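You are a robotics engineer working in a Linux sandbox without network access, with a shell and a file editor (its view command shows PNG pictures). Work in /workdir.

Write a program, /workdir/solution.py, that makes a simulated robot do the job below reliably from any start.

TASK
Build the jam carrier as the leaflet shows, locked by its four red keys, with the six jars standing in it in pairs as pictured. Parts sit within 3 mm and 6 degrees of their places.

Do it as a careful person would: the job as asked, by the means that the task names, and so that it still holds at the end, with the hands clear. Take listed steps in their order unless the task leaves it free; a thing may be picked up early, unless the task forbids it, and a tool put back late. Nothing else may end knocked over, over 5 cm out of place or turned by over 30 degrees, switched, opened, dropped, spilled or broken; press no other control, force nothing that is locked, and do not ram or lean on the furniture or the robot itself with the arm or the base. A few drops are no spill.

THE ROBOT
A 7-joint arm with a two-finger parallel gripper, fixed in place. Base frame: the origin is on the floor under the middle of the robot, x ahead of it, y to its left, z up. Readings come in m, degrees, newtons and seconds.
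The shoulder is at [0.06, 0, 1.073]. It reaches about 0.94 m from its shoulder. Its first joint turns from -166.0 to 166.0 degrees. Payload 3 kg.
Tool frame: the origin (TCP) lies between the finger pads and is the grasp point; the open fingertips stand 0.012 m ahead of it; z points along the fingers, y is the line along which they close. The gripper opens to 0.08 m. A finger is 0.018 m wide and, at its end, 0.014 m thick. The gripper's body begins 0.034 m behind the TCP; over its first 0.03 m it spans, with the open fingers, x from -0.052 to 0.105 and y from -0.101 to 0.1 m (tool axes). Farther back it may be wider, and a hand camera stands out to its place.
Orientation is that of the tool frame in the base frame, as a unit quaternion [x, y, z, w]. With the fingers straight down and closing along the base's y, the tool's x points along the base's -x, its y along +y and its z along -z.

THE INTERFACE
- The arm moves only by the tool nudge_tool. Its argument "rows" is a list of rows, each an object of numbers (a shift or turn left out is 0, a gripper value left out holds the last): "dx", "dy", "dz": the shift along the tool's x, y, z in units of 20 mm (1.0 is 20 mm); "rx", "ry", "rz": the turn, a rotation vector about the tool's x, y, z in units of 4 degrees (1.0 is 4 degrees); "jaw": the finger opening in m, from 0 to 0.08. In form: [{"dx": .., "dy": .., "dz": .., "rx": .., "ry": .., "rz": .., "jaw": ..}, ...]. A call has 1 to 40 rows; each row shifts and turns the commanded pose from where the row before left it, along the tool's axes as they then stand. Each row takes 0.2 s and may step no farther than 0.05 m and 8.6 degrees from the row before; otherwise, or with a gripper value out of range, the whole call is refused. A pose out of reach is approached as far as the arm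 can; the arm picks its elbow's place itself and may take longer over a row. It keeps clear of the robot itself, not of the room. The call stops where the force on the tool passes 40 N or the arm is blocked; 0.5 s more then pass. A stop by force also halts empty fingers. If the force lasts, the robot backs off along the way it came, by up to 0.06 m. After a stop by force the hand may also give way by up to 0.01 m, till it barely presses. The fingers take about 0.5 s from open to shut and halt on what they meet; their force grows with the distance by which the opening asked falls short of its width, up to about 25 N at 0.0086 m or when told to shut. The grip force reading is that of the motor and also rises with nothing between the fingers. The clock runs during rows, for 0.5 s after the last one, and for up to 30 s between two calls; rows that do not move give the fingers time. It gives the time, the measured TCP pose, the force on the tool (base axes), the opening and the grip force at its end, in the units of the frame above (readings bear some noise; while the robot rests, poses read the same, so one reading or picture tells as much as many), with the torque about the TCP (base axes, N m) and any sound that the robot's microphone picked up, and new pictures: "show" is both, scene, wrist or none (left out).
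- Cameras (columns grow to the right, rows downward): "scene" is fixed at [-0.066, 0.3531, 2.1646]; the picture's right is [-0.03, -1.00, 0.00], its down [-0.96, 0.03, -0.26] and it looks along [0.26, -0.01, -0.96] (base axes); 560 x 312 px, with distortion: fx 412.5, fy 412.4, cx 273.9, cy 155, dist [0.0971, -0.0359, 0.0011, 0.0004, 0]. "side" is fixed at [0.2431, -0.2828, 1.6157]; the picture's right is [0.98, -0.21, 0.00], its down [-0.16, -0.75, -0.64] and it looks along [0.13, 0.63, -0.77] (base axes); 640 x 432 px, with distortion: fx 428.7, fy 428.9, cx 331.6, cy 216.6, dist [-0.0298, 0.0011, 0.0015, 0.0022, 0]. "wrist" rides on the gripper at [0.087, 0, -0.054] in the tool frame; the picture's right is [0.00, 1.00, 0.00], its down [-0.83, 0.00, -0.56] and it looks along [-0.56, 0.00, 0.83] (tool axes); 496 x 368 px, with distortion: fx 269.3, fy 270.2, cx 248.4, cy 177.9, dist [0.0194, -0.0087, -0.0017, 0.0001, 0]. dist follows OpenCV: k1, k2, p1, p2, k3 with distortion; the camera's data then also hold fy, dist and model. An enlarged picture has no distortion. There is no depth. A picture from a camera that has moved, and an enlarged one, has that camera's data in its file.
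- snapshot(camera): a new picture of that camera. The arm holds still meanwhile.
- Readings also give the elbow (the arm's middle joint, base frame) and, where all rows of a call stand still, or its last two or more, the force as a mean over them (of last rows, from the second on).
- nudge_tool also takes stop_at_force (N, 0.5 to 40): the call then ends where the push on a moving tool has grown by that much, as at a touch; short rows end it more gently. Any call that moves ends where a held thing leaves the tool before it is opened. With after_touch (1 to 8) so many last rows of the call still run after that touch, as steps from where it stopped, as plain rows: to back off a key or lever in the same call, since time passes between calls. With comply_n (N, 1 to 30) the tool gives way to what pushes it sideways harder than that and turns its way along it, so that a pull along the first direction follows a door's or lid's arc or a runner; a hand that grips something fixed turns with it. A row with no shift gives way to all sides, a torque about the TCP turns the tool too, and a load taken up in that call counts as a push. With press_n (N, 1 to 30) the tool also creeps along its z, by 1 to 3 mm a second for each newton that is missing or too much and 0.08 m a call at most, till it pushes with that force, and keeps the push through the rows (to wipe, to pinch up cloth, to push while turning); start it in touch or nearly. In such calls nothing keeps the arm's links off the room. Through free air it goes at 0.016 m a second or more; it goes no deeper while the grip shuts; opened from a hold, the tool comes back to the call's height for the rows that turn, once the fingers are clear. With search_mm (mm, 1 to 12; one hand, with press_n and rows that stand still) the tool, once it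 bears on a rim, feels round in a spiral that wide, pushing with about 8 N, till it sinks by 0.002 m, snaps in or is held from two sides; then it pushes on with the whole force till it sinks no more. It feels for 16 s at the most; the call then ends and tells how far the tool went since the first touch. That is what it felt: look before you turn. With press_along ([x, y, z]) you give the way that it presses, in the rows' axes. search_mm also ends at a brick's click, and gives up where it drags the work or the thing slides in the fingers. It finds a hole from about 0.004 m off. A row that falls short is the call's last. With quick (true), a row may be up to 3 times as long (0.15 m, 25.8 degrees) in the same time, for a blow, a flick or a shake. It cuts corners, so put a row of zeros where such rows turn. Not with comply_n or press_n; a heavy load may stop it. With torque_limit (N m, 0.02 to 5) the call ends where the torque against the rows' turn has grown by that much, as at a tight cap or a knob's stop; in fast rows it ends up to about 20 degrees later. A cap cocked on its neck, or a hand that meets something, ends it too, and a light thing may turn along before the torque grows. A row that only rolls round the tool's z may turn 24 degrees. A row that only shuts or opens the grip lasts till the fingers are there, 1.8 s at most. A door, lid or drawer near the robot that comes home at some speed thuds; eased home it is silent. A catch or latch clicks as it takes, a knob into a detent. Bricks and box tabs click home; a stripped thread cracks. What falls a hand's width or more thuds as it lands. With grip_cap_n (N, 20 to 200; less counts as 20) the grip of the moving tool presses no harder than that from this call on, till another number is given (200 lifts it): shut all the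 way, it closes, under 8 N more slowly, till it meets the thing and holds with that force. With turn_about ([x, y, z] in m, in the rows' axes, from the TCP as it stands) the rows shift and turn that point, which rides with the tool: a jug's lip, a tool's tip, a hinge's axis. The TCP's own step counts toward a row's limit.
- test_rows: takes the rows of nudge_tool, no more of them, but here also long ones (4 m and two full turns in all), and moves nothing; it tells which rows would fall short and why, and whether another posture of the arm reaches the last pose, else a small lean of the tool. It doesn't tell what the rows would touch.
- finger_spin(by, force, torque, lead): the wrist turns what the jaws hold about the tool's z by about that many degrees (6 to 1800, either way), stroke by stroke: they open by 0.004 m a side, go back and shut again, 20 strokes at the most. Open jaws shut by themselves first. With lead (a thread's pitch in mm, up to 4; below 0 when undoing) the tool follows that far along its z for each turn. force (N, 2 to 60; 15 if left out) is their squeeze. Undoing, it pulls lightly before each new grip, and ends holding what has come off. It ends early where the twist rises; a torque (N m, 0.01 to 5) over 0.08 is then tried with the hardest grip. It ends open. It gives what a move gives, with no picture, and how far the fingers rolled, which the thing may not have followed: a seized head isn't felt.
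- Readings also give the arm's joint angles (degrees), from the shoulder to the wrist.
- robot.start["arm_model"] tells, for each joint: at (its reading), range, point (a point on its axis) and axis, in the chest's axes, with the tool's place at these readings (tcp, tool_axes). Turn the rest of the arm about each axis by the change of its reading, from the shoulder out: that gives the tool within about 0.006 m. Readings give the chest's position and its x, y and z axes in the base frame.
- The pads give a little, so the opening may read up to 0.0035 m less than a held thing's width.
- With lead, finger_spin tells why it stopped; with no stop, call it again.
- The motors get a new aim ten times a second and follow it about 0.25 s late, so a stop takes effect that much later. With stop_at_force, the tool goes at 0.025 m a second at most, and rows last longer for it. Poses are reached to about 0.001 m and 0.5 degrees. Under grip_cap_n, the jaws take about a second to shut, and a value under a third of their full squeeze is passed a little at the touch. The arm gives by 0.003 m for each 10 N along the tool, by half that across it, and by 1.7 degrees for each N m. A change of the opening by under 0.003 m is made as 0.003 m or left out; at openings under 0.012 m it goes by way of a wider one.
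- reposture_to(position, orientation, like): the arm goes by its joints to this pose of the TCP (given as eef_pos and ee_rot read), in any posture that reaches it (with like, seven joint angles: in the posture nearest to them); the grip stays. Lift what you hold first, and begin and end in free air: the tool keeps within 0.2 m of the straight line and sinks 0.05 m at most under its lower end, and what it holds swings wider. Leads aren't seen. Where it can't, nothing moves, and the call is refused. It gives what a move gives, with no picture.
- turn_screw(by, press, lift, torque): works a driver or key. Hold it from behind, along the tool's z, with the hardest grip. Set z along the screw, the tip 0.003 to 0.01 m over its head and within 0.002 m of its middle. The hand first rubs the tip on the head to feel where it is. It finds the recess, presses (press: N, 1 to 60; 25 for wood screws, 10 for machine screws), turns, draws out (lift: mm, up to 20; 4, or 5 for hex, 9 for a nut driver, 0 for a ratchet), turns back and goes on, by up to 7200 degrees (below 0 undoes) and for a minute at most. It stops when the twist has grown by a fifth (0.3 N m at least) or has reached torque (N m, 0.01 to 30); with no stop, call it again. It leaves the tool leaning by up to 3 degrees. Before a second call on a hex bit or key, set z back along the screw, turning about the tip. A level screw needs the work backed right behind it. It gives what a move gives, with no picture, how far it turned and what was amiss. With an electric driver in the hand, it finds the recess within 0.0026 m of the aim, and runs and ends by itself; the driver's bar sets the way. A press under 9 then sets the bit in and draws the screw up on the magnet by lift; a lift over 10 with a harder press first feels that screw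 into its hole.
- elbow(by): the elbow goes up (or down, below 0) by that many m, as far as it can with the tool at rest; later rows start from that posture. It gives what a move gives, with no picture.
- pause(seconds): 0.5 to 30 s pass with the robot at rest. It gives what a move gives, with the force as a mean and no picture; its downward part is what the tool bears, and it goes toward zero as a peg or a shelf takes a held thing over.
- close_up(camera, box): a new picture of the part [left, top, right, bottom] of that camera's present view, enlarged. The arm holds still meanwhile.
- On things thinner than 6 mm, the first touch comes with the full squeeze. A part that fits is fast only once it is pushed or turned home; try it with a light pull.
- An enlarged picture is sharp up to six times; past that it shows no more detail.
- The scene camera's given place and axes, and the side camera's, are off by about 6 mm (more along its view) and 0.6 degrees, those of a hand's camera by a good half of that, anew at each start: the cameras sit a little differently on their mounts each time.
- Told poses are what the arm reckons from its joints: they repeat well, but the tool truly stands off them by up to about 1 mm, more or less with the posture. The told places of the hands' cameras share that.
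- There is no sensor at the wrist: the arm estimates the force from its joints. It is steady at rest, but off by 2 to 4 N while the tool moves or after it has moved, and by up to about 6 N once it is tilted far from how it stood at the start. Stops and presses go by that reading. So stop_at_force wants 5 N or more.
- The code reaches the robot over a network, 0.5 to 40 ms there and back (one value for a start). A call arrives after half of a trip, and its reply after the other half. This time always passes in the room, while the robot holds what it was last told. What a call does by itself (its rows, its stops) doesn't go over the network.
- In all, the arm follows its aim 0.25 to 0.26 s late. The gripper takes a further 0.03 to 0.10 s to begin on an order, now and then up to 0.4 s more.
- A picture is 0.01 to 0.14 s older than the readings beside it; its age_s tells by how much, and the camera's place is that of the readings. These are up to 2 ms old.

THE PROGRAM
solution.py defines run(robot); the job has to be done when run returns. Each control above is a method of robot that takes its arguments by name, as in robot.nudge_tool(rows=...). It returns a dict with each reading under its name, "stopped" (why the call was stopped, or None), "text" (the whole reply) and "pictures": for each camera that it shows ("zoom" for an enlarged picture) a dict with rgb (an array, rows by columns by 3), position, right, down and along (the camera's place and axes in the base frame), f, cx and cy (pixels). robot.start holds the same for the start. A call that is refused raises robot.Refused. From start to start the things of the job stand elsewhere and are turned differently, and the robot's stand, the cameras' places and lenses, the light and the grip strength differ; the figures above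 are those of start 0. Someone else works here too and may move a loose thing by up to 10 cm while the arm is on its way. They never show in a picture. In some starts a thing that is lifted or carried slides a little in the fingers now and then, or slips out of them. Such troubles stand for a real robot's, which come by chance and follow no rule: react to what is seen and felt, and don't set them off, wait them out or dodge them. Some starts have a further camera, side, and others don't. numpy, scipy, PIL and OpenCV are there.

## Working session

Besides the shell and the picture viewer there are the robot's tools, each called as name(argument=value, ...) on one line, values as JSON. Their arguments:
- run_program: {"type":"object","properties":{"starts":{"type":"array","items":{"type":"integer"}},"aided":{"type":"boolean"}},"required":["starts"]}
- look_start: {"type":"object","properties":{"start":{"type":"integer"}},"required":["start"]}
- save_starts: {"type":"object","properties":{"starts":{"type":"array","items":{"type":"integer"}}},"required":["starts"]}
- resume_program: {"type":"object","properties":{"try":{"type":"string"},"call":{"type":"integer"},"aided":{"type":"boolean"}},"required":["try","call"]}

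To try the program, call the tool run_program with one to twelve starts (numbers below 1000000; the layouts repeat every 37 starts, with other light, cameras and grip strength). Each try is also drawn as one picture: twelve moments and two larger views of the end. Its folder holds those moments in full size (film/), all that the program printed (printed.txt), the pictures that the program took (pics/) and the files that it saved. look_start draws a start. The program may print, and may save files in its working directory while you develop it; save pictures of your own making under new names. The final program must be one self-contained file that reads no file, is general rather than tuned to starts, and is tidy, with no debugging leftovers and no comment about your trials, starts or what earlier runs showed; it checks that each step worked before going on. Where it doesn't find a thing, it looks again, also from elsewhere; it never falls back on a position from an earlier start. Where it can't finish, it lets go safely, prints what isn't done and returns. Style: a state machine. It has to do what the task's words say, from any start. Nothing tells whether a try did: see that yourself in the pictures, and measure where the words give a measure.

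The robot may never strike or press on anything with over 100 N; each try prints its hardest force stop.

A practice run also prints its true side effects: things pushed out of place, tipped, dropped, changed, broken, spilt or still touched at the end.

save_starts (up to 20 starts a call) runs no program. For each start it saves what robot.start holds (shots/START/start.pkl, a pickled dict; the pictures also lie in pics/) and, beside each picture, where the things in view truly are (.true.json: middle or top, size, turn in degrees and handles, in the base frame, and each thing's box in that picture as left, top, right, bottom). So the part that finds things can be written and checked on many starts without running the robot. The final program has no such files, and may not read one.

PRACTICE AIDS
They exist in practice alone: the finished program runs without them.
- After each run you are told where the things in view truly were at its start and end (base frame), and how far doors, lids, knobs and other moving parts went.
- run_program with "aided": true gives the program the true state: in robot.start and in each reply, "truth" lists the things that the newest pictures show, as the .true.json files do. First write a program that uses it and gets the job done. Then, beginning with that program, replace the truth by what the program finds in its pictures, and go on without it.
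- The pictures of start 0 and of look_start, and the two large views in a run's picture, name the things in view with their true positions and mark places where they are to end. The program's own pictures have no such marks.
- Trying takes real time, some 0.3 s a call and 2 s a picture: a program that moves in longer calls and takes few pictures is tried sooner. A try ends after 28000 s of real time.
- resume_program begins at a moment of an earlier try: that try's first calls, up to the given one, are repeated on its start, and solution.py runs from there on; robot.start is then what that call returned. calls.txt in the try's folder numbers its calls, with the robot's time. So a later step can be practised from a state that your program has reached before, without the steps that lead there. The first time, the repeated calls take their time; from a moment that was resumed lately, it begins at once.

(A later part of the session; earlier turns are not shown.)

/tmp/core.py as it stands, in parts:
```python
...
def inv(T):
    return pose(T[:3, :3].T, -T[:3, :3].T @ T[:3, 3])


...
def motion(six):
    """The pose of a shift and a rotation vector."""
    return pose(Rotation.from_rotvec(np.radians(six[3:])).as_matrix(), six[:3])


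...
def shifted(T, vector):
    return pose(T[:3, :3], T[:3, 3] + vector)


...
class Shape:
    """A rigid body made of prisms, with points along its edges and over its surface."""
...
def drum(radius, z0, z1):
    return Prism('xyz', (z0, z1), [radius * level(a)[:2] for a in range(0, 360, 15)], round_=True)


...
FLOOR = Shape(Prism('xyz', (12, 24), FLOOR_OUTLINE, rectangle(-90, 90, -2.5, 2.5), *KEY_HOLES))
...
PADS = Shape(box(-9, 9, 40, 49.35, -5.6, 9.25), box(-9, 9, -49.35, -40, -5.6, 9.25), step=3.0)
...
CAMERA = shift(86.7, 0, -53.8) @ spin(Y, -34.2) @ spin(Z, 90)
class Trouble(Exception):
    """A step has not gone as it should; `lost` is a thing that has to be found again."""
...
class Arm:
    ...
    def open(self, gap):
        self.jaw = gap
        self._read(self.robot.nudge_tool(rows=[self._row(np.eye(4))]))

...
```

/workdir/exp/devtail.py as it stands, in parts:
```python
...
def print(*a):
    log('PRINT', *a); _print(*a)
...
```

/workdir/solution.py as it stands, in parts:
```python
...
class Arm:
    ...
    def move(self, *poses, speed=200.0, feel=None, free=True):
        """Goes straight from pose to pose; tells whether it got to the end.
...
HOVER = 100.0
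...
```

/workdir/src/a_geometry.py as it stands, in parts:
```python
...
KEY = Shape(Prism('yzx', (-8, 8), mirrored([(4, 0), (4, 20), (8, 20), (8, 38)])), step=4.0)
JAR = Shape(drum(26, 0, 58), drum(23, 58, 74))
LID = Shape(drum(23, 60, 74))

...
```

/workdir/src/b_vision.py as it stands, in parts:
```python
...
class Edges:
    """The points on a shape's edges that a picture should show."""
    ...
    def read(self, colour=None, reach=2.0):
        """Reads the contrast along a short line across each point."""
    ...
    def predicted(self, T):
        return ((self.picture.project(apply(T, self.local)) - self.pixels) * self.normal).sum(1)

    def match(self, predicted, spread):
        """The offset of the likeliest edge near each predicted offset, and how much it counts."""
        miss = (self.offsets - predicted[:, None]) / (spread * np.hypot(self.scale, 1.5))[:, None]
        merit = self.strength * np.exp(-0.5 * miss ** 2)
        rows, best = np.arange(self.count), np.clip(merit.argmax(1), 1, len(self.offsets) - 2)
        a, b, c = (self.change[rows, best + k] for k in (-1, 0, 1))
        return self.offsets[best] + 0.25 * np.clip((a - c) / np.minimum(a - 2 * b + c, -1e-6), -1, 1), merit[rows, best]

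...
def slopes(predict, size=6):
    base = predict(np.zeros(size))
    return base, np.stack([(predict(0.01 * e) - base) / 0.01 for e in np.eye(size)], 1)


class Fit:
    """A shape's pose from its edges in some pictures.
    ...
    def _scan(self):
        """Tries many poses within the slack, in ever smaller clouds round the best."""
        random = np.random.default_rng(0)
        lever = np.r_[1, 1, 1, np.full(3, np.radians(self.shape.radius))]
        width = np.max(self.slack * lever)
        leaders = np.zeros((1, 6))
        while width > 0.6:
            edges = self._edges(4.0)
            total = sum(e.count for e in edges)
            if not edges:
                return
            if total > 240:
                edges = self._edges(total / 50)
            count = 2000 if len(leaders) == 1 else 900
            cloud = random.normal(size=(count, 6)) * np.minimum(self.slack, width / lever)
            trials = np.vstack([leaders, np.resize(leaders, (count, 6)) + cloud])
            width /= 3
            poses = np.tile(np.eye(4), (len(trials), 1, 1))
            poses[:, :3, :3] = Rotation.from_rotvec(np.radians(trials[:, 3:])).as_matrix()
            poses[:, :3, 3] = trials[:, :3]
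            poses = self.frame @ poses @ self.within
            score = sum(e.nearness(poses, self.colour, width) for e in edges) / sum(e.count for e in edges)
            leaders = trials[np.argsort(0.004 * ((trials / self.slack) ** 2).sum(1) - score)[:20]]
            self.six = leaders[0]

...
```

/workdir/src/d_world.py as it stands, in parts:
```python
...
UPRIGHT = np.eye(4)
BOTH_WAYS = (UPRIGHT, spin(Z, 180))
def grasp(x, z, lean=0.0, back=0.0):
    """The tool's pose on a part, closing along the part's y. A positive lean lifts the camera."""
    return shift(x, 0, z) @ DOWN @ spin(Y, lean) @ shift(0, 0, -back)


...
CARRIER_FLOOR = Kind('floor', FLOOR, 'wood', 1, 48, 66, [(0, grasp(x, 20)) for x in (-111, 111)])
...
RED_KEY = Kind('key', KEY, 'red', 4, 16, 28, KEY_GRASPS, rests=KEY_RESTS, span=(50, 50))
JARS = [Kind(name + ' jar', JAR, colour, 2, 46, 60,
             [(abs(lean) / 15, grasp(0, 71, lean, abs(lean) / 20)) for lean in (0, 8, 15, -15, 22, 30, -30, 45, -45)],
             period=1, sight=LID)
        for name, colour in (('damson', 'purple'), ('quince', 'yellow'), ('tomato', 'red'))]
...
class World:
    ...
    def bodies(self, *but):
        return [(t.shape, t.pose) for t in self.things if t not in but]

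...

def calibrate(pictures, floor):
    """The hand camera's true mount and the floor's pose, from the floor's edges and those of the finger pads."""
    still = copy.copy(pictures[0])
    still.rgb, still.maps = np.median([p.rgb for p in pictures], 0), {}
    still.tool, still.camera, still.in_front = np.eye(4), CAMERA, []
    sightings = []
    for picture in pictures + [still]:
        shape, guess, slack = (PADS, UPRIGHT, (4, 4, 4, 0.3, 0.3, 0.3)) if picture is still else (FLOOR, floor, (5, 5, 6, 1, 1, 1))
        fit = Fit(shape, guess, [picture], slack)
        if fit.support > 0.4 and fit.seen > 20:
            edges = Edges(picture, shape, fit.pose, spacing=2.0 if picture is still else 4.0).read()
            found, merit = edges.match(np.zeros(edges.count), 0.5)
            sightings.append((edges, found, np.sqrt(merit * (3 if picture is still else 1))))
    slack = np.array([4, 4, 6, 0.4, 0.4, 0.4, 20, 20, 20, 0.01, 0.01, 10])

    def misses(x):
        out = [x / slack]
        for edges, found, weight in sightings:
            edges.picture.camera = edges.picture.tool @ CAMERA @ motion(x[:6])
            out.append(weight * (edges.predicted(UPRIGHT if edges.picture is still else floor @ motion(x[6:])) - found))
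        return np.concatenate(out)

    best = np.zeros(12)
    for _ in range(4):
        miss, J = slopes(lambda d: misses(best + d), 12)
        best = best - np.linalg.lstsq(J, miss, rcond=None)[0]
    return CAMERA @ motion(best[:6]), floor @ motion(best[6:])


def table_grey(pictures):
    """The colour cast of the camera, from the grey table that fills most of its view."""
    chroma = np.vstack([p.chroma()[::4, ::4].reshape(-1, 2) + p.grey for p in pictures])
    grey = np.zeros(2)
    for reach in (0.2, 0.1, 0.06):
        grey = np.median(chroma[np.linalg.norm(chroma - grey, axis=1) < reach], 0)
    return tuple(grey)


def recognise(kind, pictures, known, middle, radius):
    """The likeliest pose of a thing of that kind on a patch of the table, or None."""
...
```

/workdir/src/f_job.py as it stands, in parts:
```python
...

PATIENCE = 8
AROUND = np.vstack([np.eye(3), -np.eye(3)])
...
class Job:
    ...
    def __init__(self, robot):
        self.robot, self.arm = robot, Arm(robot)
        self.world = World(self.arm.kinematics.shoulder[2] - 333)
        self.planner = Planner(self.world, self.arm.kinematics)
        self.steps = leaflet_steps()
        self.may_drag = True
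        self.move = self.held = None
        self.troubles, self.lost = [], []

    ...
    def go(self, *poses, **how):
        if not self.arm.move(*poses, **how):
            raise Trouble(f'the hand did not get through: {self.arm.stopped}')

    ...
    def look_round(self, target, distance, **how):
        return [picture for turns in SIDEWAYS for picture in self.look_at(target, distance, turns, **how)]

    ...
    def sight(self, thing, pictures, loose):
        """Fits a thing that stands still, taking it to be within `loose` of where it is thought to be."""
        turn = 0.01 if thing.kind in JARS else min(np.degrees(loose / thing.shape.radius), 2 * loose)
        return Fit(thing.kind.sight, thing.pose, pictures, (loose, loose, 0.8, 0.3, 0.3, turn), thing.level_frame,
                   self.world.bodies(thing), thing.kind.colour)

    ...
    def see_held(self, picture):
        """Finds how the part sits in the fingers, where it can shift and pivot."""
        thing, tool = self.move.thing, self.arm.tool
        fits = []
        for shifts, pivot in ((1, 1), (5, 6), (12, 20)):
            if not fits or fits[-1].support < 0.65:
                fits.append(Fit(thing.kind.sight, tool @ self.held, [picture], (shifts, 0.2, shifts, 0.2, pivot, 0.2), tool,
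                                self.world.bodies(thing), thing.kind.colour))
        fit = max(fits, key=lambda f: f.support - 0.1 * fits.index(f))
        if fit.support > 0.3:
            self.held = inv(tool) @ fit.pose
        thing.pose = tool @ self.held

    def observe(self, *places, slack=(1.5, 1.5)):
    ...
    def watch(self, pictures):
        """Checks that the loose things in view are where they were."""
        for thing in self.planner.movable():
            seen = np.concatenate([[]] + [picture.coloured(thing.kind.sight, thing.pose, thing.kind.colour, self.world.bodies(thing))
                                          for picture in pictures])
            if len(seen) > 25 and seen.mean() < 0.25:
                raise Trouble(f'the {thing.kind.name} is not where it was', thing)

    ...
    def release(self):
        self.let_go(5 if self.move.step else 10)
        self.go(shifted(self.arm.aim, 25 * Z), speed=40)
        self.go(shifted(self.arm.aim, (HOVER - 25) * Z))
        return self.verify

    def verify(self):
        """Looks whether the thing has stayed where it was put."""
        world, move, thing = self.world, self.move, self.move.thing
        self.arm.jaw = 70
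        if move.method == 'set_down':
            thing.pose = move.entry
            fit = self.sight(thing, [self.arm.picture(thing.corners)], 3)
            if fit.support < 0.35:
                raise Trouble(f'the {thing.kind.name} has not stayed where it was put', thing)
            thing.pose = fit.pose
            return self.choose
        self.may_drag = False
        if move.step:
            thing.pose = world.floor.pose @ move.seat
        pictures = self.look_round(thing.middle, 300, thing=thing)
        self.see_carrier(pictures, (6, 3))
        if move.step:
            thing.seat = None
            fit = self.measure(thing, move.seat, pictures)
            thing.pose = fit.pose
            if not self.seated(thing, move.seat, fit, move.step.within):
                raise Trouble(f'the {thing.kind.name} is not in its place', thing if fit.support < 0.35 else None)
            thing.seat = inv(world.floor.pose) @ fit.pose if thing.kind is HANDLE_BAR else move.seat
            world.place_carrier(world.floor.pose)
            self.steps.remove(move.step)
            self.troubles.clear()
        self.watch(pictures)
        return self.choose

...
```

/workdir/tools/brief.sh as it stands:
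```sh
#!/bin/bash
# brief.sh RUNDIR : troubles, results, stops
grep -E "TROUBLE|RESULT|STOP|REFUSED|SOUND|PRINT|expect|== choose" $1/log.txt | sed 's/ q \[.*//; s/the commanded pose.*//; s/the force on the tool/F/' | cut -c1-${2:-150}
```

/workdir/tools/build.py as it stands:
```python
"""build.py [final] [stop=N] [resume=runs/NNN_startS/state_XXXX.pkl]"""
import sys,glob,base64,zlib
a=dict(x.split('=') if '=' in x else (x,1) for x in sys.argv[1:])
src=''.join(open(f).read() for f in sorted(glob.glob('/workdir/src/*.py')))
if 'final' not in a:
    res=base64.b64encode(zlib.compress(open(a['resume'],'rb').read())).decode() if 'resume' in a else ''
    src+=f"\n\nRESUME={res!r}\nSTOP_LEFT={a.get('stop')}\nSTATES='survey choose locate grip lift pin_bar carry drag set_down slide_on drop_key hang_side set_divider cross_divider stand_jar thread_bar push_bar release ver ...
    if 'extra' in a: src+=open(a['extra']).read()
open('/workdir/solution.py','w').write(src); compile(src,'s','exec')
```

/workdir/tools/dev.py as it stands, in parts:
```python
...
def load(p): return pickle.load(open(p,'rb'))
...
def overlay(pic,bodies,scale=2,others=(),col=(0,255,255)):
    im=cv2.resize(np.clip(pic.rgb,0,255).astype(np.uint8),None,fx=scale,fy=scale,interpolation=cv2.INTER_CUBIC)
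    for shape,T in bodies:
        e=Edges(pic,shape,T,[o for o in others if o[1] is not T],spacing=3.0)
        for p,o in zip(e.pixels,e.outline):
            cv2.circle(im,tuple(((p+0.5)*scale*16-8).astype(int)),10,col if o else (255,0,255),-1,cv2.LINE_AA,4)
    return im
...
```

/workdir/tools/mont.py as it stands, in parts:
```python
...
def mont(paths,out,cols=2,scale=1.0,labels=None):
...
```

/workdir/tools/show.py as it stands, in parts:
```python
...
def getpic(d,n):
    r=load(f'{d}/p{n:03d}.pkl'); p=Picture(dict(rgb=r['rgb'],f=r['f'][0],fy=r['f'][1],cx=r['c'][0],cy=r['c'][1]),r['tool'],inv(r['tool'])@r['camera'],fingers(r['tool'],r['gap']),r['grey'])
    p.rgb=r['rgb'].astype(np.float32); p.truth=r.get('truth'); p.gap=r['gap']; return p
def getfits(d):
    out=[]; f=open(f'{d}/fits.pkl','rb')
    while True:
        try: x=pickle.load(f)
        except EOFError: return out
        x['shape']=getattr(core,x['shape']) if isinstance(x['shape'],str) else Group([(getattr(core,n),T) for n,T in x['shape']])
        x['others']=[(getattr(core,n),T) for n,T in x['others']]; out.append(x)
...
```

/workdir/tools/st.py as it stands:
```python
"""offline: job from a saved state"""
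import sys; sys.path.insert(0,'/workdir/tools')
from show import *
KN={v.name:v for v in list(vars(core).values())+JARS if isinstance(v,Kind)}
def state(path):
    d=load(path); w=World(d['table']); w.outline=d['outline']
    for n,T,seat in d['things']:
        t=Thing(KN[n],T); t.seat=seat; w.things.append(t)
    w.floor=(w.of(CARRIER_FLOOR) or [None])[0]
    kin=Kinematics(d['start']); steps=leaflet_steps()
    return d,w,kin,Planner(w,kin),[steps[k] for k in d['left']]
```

```bash
cd /workdir; python - <<'E'
import re
p='src/d_world.py'; s=open(p).read()
a=s.index('def calibrate('); b=s.index('def table_grey')
s=s[:a]+'''def calibrate(pictures, floor):
    """The hand camera's true mount and the floor's pose: roughly from the floor's edges, then with the finger pads' too."""
    still = copy.copy(pictures[0])
    still.rgb, still.maps, still.tool, still.in_front = np.median([p.rgb for p in pictures], 0), {}, UPRIGHT, []
    slack, best = np.array([4, 4, 7, 0.4, 0.4, 0.4, 20, 20, 20, 0.01, 0.01, 10]), np.zeros(12)

    def placed(picture, x):
        picture.camera = picture.tool @ CAMERA @ motion(x[:6])
        return UPRIGHT if picture is still else floor @ motion(x[6:])

    def misses(x):
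        return np.concatenate([x / slack] + [weight * (edges.predicted(placed(edges.picture, x)) - found)
                                             for edges, found, weight in sightings])

    for used, loose in ((pictures, 5), (pictures + [still], 2.5)):
        sightings = []
        for picture in used:
            shape, spacing, weight = (PADS, 2.0, 3) if picture is still else (FLOOR, 4.0, 1)
            fit = Fit(shape, placed(picture, best), [picture], (loose, loose, loose, 0.3, 0.3, loose / 5))
            if fit.support > 0.4 and fit.seen > 20:
                edges = Edges(picture, shape, fit.pose, spacing=spacing).read()
                found, merit = edges.match(np.zeros(edges.count), 0.5)
                sightings.append((edges, found, np.sqrt(merit * weight)))
        for _ in range(4):
            miss, J = slopes(lambda d: misses(best + d), 12)
            best = best - np.linalg.lstsq(J, miss, rcond=None)[0]
        DBG.append((best.copy(),len(sightings),np.sqrt(np.mean(misses(best)**2))))
    return CAMERA @ motion(best[:6]), floor @ motion(best[6:])
DBG=[]

'''+s[b:]
open(p,'w').write(s)
p='src/b_vision.py'; s=open(p).read()
s=s.replace('''            leaders = trials[np.argsort(0.004 * ((trials / self.slack) ** 2).sum(1) - score)[:20]]
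''','''            score -= 0.004 * ((trials / self.slack) ** 2).sum(1)
            leaders = []
            while len(leaders) < 20 and score.max() > -np.inf:
                leaders.append(trials[score.argmax()])
                score[np.linalg.norm((trials - leaders[-1]) * lever, axis=1) < 1.5 * width] = -np.inf
''')
open(p,'w').write(s)
E
cat > /tmp/c.py <<'E'
import sys; sys.path.insert(0,'/workdir/tools')
from st import *
for d in sorted(glob.glob('runs/01[3-6]_start*')):
    if not os.path.exists(d+'/p008.pkl') or not os.path.exists(d+'/p001.pkl'): continue
    pics=[getpic(d,n) for n in range(1,9)]
    for p in pics: p.camera=p.tool@CAMERA
    st=load(sorted(glob.glob(d+'/state_0*'))[0]); fl=[T for n,T,_ in st['things'] if n=='floor'][0]
    floor=recognise(CARRIER_FLOOR,pics[:5],[],np.r_[fl[:2,3],740],650)
    for turn in BOTH_WAYS:
        core.DBG.clear(); m,fl=calibrate(pics,floor@turn)
        print(d[5:],' | '.join(f'{b[:6].round(1)} {n} {r:.2f}' for b,n,r in core.DBG),'z %.1f'%fl[2,3])
E
python /tmp/c.py
```

```text
016_start1 [ 2.5 -2.8 -0.6 -0.5 -0.2  0.1] 8 0.40 | [ 1.6 -0.3 -4.2 -0.4 -0.1  0.1] 9 0.42 z 740.0
016_start1 [ 2.5 -2.7 -0.7 -0.5 -0.2  0.1] 8 0.39 | [ 1.6 -0.3 -4.2 -0.4 -0.1  0.1] 9 0.42 z 740.0
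016_start3 [ 0.1 -2.  12.3  0.1 -0.4 -0. ] 7 0.35 | [-0.5 -0.5 10.7  0.2 -0.4 -0. ] 8 0.38 z 740.1
016_start3 [ 0.2 -2.  12.2  0.1 -0.4 -0. ] 7 0.35 | [-0.5 -0.5 10.7  0.2 -0.4 -0. ] 8 0.37 z 740.2
016_start6 [-0.5  1.9 -2.2  0.3 -0.   0.1] 8 0.33 | [-1.1 -0.8  3.   0.2  0.1  0.1] 9 0.37 z 739.9
016_start6 [-0.4  1.8 -2.   0.3 -0.   0.1] 8 0.33 | [-1.  -0.8  3.   0.2  0.1  0.1] 9 0.37 z 739.9
```

```bash
cd /workdir; python - <<'E'
p='src/d_world.py'; s=open(p).read()
s=s.replace("(pictures + [still], 2.5)","(pictures + [still], 2)").replace("(loose, loose, loose, 0.3, 0.3, loose / 5))","(loose, loose, 5, 0.3, 0.3, loose / 5))")
s=s.replace('''        DBG.append((best.copy(),len(sightings),np.sqrt(np.mean(misses(best)**2))))
''','''    if len(sightings) < 5 or sightings[-1][0].picture is not still or misses(best).std() > 0.7:
        raise Trouble('the pictures of the floor do not agree')
''').replace("floor @ motion(best[6:])\nDBG=[]\n\n","floor @ motion(best[6:])\n\n\n")
open(p,'w').write(s)
E
cat > /tmp/j.py <<'E'
import sys; sys.path.insert(0,'/workdir/tools')
from st import *
L2=Shape(drum(22.5,61,73.4)); J2=Shape(drum(26,1,52),drum(22.5,61,73.4))
ims=[]
for d,ns,held,col in (('runs/016_start6',(104,105),(106,107,108),'yellow'),('runs/016_start6',(112,113),(114,115,116),'yellow'),('runs/016_start6',(126,127),(128,129,130),'yellow'),('runs/016_start1',(12,13),(14,15),'purple')):
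    F=getfits(d); f=[x for x in F if x['pics']==list(ns)][0]; ps=[getpic(d,n) for n in ns]; t=load(d+'/state_end.pkl')['table']
    g=shifted(f['pose'],(t-f['pose'][2,3])*Z)
    for name,sh in (('lid',L2),('jar',J2)):
        fit=Fit(sh,g,ps,(3,3,.8,.3,.3,.01),None,f['others'],col); print(ns,name,fit.six,round(fit.support,2))
        h0=[x for x in F if x['pics']==[held[0]] and x['who']=='see_held'][0]; p0=getpic(d,held[0])
        H=inv(p0.tool)@h0['guess']@inv(f['pose'])@fit.pose
        for n in held:
            p=getpic(d,n)
            for c in (col,None):
                ft=Fit(sh,p.tool@H,[p],(2,.2,2,.2,3,.2),p.tool,(),c); print('    ',n,c,ft.six[[0,2,4]],round(ft.support,2),end='')
            print()
            if name=='jar' and n==held[1]: ims.append(overlay(p,[(sh,ft.pose)],1)[::-1,::-1].copy())
mont(ims,'pics/m.png',4)
E
python /tmp/j.py
```

```text
(104, 105) lid [-1.15  1.33  1.08  0.11  0.11  0.  ] 0.81
     106 yellow [-0.42  0.47 -0.9 ] 0.54     106 None [-0.39  0.46 -0.88] 0.93
     107 yellow [-0.45  0.59 -0.98] 0.56     107 None [-0.43  0.57 -1.02] 0.88
     108 yellow [-0.43  0.56 -0.85] 0.6     108 None [-0.26  0.4  -0.82] 0.89
(104, 105) jar [-1.07  1.2   0.99 -0.11 -0.05  0.  ] 0.53
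     106 yellow [-0.29  0.32 -0.72] 0.36     106 None [-0.24  0.3  -0.65] 0.79
     107 yellow [-2.38  1.74 -2.38] 0.35     107 None [ 0.06  0.19 -0.53] 0.8
     108 yellow [-2.43  1.77 -2.39] 0.36     108 None [-0.16  0.28 -0.68] 0.8
(112, 113) lid [-0.49  1.33  0.25 -0.14 -0.07 -0.  ] 0.89
     114 yellow [ 1.15 -0.14 -0.34] 0.67     114 None [ 1.07 -0.06 -0.39] 0.91
     115 yellow [ 1.16 -0.13 -0.32] 0.54     115 None [ 1.   -0.   -0.45] 0.87
     116 yellow [ 1.07 -0.07 -0.37] 0.57     116 None [ 1.01 -0.02 -0.4 ] 0.86
(112, 113) jar [-0.51  1.3   0.29 -0.11  0.02 -0.  ] 0.59
     114 yellow [ 0.95 -0.02 -0.61] 0.37     114 None [ 1.22 -0.13 -0.42] 0.79
     115 yellow [ 0.01  1.01 -0.14] 0.3     115 None [-0.33  0.96 -2.1 ] 0.68
     116 yellow [ 1.29 -0.22 -0.34] 0.41     116 None [ 1.27 -0.18 -0.33] 0.83
(126, 127) lid [-1.39  0.23  0.25 -0.   -0.14 -0.  ] 0.87
     128 yellow [ 0.16 -0.05 -0.25] 0.68     128 None [ 0.06  0.04 -0.37] 0.92
     129 yellow [ 0.18 -0.07 -0.23] 0.54     129 None [ 0.13 -0.01 -0.28] 0.88
     130 yellow [ 0.2  -0.07 -0.27] 0.57     130 None [ 0.06  0.05 -0.37] 0.88
(126, 127) jar [-1.39  0.24  0.29  0.   -0.05  0.  ] 0.58
     128 yellow [ 0.16 -0.03 -0.32] 0.42     128 None [ 0.18 -0.03 -0.35] 0.8
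     129 yellow [ 0.31 -0.15 -0.24] 0.45     129 None [ 0.32 -0.14 -0.22] 0.85
     130 yellow [ 0.32 -0.16 -0.27] 0.44     130 None [ 0.29 -0.1  -0.29] 0.84
(12, 13) lid [-1.61  0.62 -0.18 -0.05 -0.21 -0.  ] 0.83
     14 purple [ 0.12 -0.71 -0.11] 0.69     14 None [ 0.05 -0.64 -0.14] 0.88
     15 purple [ 0.15 -0.71 -0.07] 0.62     15 None [ 0.03 -0.63 -0.2 ] 0.86
(12, 13) jar [-1.67  0.59 -0.1  -0.1   0.    0.  ] 0.53
     14 purple [ 0.06 -0.63 -0.33] 0.44     14 None [ 0.04 -0.58 -0.34] 0.78
     15 purple [ 0.14 -0.67 -0.27] 0.39     15 None [ 0.15 -0.68 -0.29] 0.76
```

View /workdir/pics/m.png

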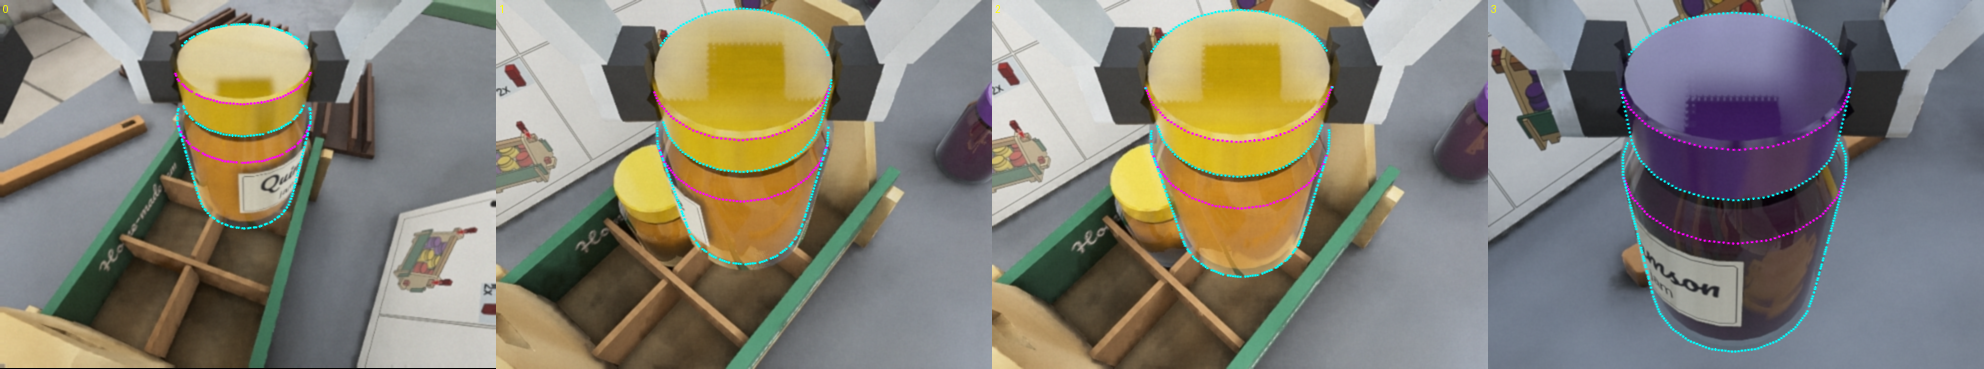

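```bash
cd /workdir; python - <<'E'
def rep(p,*pairs):
    s=open(p).read()
    for a,b in pairs:
        assert s.count(a)==1,(a,s.count(a)); s=s.replace(a,b)
    open(p,'w').write(s)
rep('src/a_geometry.py',("JAR = Shape(drum(26, 0, 58), drum(23, 58, 74))\nLID = Shape(drum(23, 60, 74))","JAR = Shape(drum(26, 0, 56), drum(22.5, 56, 74))\nLID = Shape(drum(22.5, 61, 73.4))"))
rep('src/d_world.py',("colour, 2, 46, 60,","colour, 2, 45, 60,"),("grasp(0, 71, lean, abs(lean) / 20)","grasp(0, 72, lean, abs(lean) / 20)"))
rep('src/f_job.py',
("""                                self.world.bodies(thing), thing.kind.colour))
        fit = max(fits, key=lambda f: f.support - 0.1 * fits.index(f))
        if fit.support > 0.3:
            self.held = inv(tool) @ fit.pose
        thing.pose = tool @ self.held
""","""                                self.world.bodies(thing), None if thing.kind in JARS else thing.kind.colour))
        fit = max(fits, key=lambda f: f.support - 0.1 * fits.index(f))
        if fit.support < 0.3:
            raise Trouble(f'the {thing.kind.name} is not to be seen in the fingers')
        self.held, thing.pose = inv(tool) @ fit.pose, fit.pose
"""),
("""        self.go(shifted(self.arm.aim, 25 * Z), speed=40)
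        self.go(shifted(self.arm.aim, (HOVER - 25) * Z))
""","""        self.go(shifted(self.arm.aim, 25 * Z), speed=40)
        self.last_look = self.arm.picture(np.vstack([self.move.thing.corners + 20 * d for d in AROUND]))
        self.go(shifted(self.arm.aim, (HOVER - 25) * Z))
"""),
("fit = self.sight(thing, [self.arm.picture(thing.corners)], 3)","fit = self.sight(thing, [self.last_look], 3)"),
("        pictures = self.look_round(thing.middle, 300, thing=thing)\n","        pictures = [self.last_look] + self.look_round(thing.middle, 300, thing=thing)\n"),
("self.move = self.held = None","self.move = self.held = self.last_look = None"),
("        self.watch(pictures)\n        return self.choose","        self.watch(pictures[1:])\n        return self.choose"))
E
cp /dev/stdin tools/rep.py <<'E'
def rep(p,*pairs):
    s=open(p).read()
    for a,b in pairs:
        assert s.count(a)==1,(a,s.count(a)); s=s.replace(a,b)
    open(p,'w').write(s)
E
python tools/build.py resume=runs/016_start6/state_0351.pkl && python -c "import runpy; runpy.run_path('solution.py')"
```

```text
(no output)
```

resume_program(try="runs/016_start6", call=351)

```text
start 6: the program ran to its end; ended at 929 s after 166 calls; force stops 0; side effects: none; picture: runs/017_start6/film.png
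truly, at the start (base frame, m): carrier floor middle [0.304, 0.483, 0.752], turned -42.0 degrees; carrier end middle [0.174, 0.718, 0.827], turned -27.0 degrees; carrier side middle [0.02, 0.598, 0.771], turned -49.0 degrees; short divider middle [-0.087, 0.6, 0.766], turned -49.0 degrees; carrier end middle [0.197, 0.763, 0.827], turned -27.0 degrees; carrier side middle [0.05, 0.624, 0.771], turned -49.0 degrees; short divider middle [0.006, 0.492, 0.766], turned -49.0 degrees; long divider middle [-0.01, 0.572, 0.769], turned -49.0 degrees; handle bar middle [0.216, 0.359, 0.748], turned 115.0 degrees; wooden key middle [0.397, 0.246, 0.762], turned -53.0 degrees; wooden key middle [0.485, 0.224, 0.759], turned 30.0 degrees; wooden key middle [0.448, 0.132, 0.763], turned -53.0 degrees; wooden key middle [0.642, 0.105, 0.759], turned 80.0 degrees; damson jam jar middle [0.72, 0.401, 0.777], turned -89.0 degrees; damson jam jar middle [0.494, 0.338, 0.777], turned 84.0 degrees; quince jam jar middle [0.673, 0.28, 0.777], turned 116.0 degrees
truly, at the end (base frame, m): carrier floor middle [0.361, 0.54, 0.752], turned -32.0 degrees; carrier end middle [0.442, 0.49, 0.819], turned 58.0 degrees; carrier side middle [0.327, 0.485, 0.787], turned -32.0 degrees; short divider middle [0.386, 0.524, 0.782], turned -122.0 degrees; carrier end middle [0.279, 0.59, 0.819], turned -122.0 degrees; carrier side middle [0.394, 0.594, 0.787], turned -32.0 degrees; short divider middle [0.334, 0.556, 0.782], turned -122.0 degrees; long divider middle [0.36, 0.54, 0.779], turned 148.0 degrees; handle bar middle [0.216, 0.359, 0.748], turned 115.0 degrees; wooden key middle [0.397, 0.247, 0.762], turned -53.0 degrees; wooden key middle [0.44, 0.272, 0.748], turned -129.0 degrees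; wooden key middle [0.268, 0.597, 0.763], turned 149.0 degrees; wooden key middle [0.453, 0.482, 0.763], turned 147.0 degrees; damson jam jar middle [0.398, 0.48, 0.801], turned -8.0 degrees; damson jam jar middle [0.431, 0.534, 0.801], turned 158.0 degrees; quince jam jar middle [0.342, 0.512, 0.801], turned -51.0 degrees
Stopped because no way is found to bring the tomato jar to its place. Not done: tomato jar, bar, bar, key, key
steps left 5 troubles 10
```

```bash
cd /workdir; tools/brief.sh runs/017_start6 130 | head -36; grep -c . runs/017_start6/log.txt
```

```text
== choose left 9 call 351 t 0
expect 0.5 of 4.0 [0.3 0.2 0.2 0.2 -0.2 0.]
RESULT quince jar True [0.7 0.8 -0.1 -0.3 0.2 0.] sup 0.89 n 201
== choose left 8 call 375 t 515.0
expect 1.2 of 4.0 [-1. -0.2 0.1 -0.1 -0. 0.2]
RESULT damson jar True [-1.3 0.9 -0. 1.1 0. 0.] sup 0.68 n 114
== choose left 7 call 399 t 545.9
expect 0.8 of 4.0 [-0.7 -0. -0.1 0.1 0.2 0.1]
RESULT damson jar True [-1.6 -1.1 -0.5 -0.6 -0.6 -0.] sup 0.72 n 72
== choose left 6 call 423 t 579.4
STOP nudge_tool stopped in row 2: the held thing left the tool; 
TROUBLE the hand did not get through: stopped in row 2: the held thing left the tool; 
== choose left 6 call 450 t 617.3
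TROUBLE the key is not where it was call 453 pic 148
== choose left 6 call 474 t 686.7
expect 1.5 of 4.0 [0.6 1.1 0.4 -0.1 0. 0.1]
RESULT tomato jar True [2.1 1.8 -0.1 0.8 -0.9 0.] sup 0.58 n 109
== choose left 5 call 503 t 745.6
TROUBLE no way is found to bring the tomato jar to its place call 503 pic 166
== choose left 5 call 505 t 773.1
TROUBLE no way is found to bring the tomato jar to its place call 505 pic 166
== choose left 5 call 507 t 799.4
TROUBLE no way is found to bring the tomato jar to its place call 507 pic 166
== choose left 5 call 509 t 826.1
TROUBLE no way is found to bring the tomato jar to its place call 509 pic 166
== choose left 5 call 511 t 852.1
TROUBLE no way is found to bring the tomato jar to its place call 511 pic 166
== choose left 5 call 513 t 877.8
TROUBLE no way is found to bring the tomato jar to its place call 513 pic 166
== choose left 5 call 515 t 903.7
TROUBLE no way is found to bring the tomato jar to its place call 515 pic 166
== choose left 5 call 517 t 929.3
TROUBLE no way is found to bring the tomato jar to its place call 517 pic 166
PRINT Stopped because no way is found to bring the tomato jar to its place. Not done: tomato jar, bar, bar, key, key
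138
```

View /workdir/runs/017_start6/film.png

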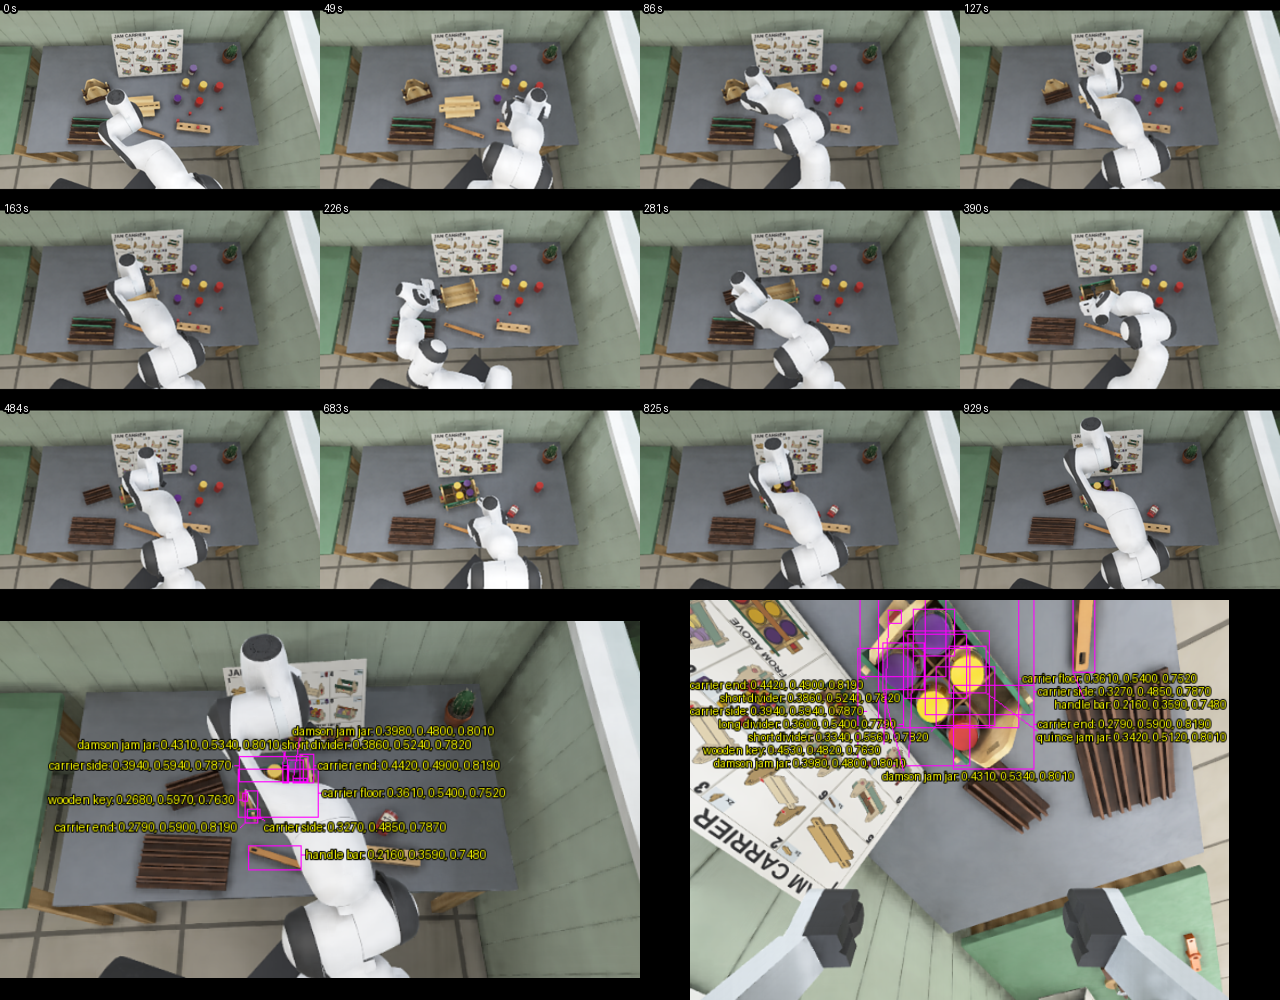

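```bash
cd /workdir; sed -n '/== choose left 6 call 423/,/== choose left 6 call 474/p' runs/017_start6/log.txt | cut -c1-260; grep -n -E "^ *(43[0-9]) " runs/017_start6/calls.txt | cut -c1-200; python tools/show.py runs/017_start6 139r 140 141r 142r 143r 148r c3
```

```text
== choose left 6 call 423 t 579.4 q [62. 10. -7. 113. -7. 66. -37.]
== locate tomato jar call 423 t 579.4 q [62. 10. -7. 113. -7. 66. -37.]
fit sight LID [139] six [-0.4 0.4 0.6 0.1 0. -0.] sup 0.90 n 151
fit sight LID [139, 140] six [0. 0.2 -0.4 0.3 -0.1 -0.] sup 0.88 n 311
== grip tomato jar call 429 t 586.9 q [40. 25. -14. 123. -2. 34. -73.]
move grip True err [-0.3 -0.8 0.1] ang 0.14 F [0.5 -0. 1.5] gap 60.3
== lift tomato jar call 431 t 589.8 q [39. 28. -14. 123. -2. 32. -73.]
STOP nudge_tool stopped in row 2: the held thing left the tool; the commanded pose is now the measured one | clock: 592.5 eef_pos: [0.5731, 0.2296, 0.9117] ee_rot: [0.771, -0.634, 0.051, 0.043] wrist_force: [0.4, 0.6, 1.9] ft_torque: [-0.04, 0.12, 0.0] finger_
move go False err [0.4 0. -0.5] ang 0.11 F [-0. -0.7 1.9] gap 0.0 part-seat [-404. 184.7 75.3 -0.3 0. 122.8]
TROUBLE the hand did not get through: stopped in row 2: the held thing left the tool; the commanded pose is now the measured one call 433 pic 140
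== recover tomato jar call 433 t 592.5 q [40. 16. -15. 123. -5. 44. -72.]
move recover True err [-0.1 0.2 0.1] ang 0.00 F [-1.6 1.4 1.] gap 49.8
== search tomato jar call 436 t 596.1 q [40. 10. -14. 121. -6. 51. -71.]
== choose left 6 call 450 t 617.3 q [32. -8. -22. 111. -3. 91. 2.]
== locate tomato jar call 450 t 617.3 q [32. -8. -22. 111. -3. 91. 2.]
TROUBLE the key is not where it was call 453 pic 148
== recover tomato jar call 453 t 648.8 q [-27. 50. 54. 92. -44. 53. -189.]
move recover True err [-0.2 0.6 0.1] ang 0.10 F [-0.9 -0.6 0.2] gap 59.9
== search tomato jar call 455 t 651.3 q [-28. 46. 57. 91. -40. 58. -191.]
fit sight KEY [156, 157] six [0. -0. -0. -0.3 -0. 0.] sup 0.53 n 332
== choose left 6 call 474 t 686.7 q [38. -4. -9. 157. 13. 22. -59.]
430:430 588.4 s nudge_tool
431:431 589.8 s nudge_tool
432:432 591.2 s nudge_tool
433:433 592.5 s nudge_tool
434:434 593.6 s nudge_tool
435:435 595.1 s nudge_tool
436:436 596.1 s nudge_tool
437:437 600.2 s nudge_tool
438:438 600.2 s snapshot
439:439 603.0 s nudge_tool
```

View /workdir/pics/m.png

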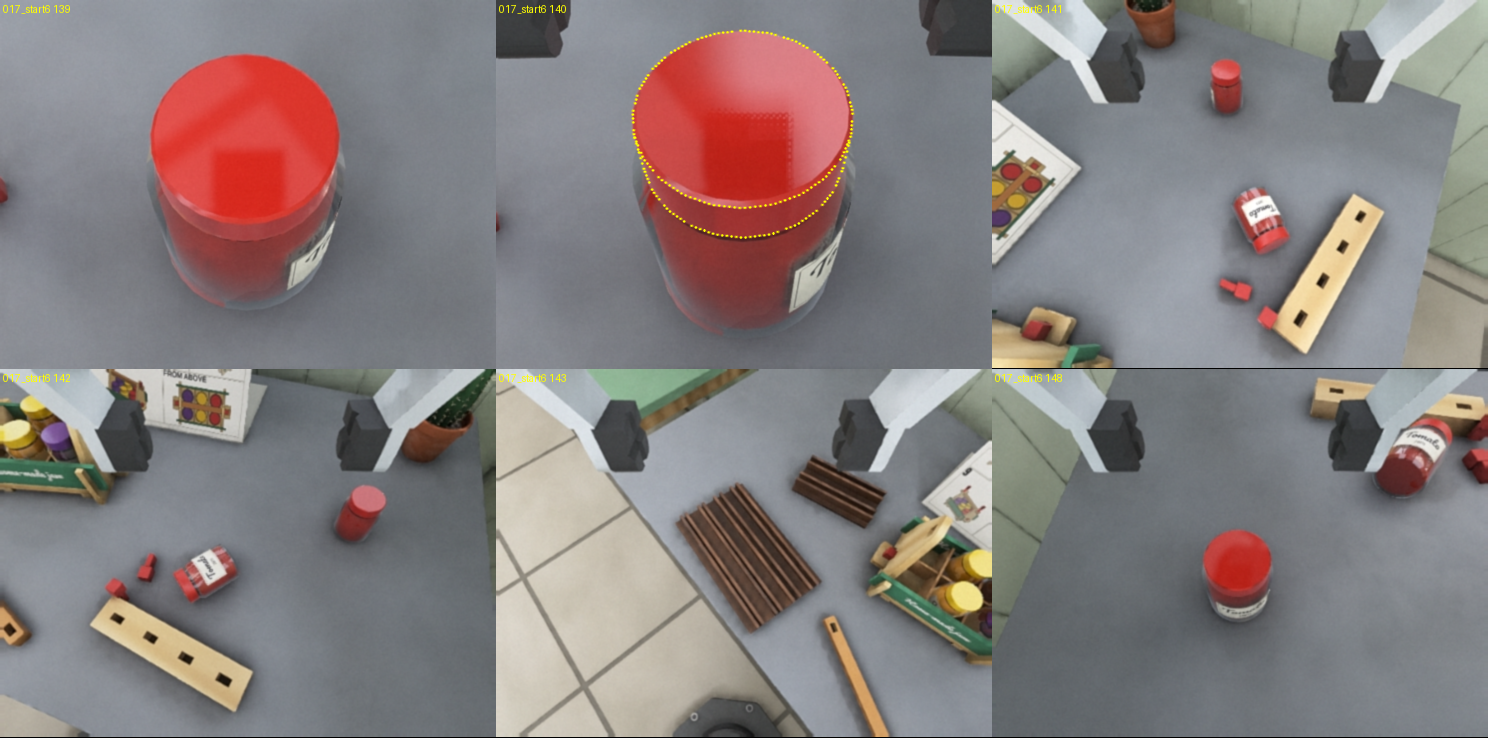

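```bash
cd /workdir; sed -i 's/^PATIENCE = 8/PATIENCE = 5/' src/f_job.py; python tools/build.py && python -c "import runpy; runpy.run_path('solution.py')"
```

```text
(no output)
```

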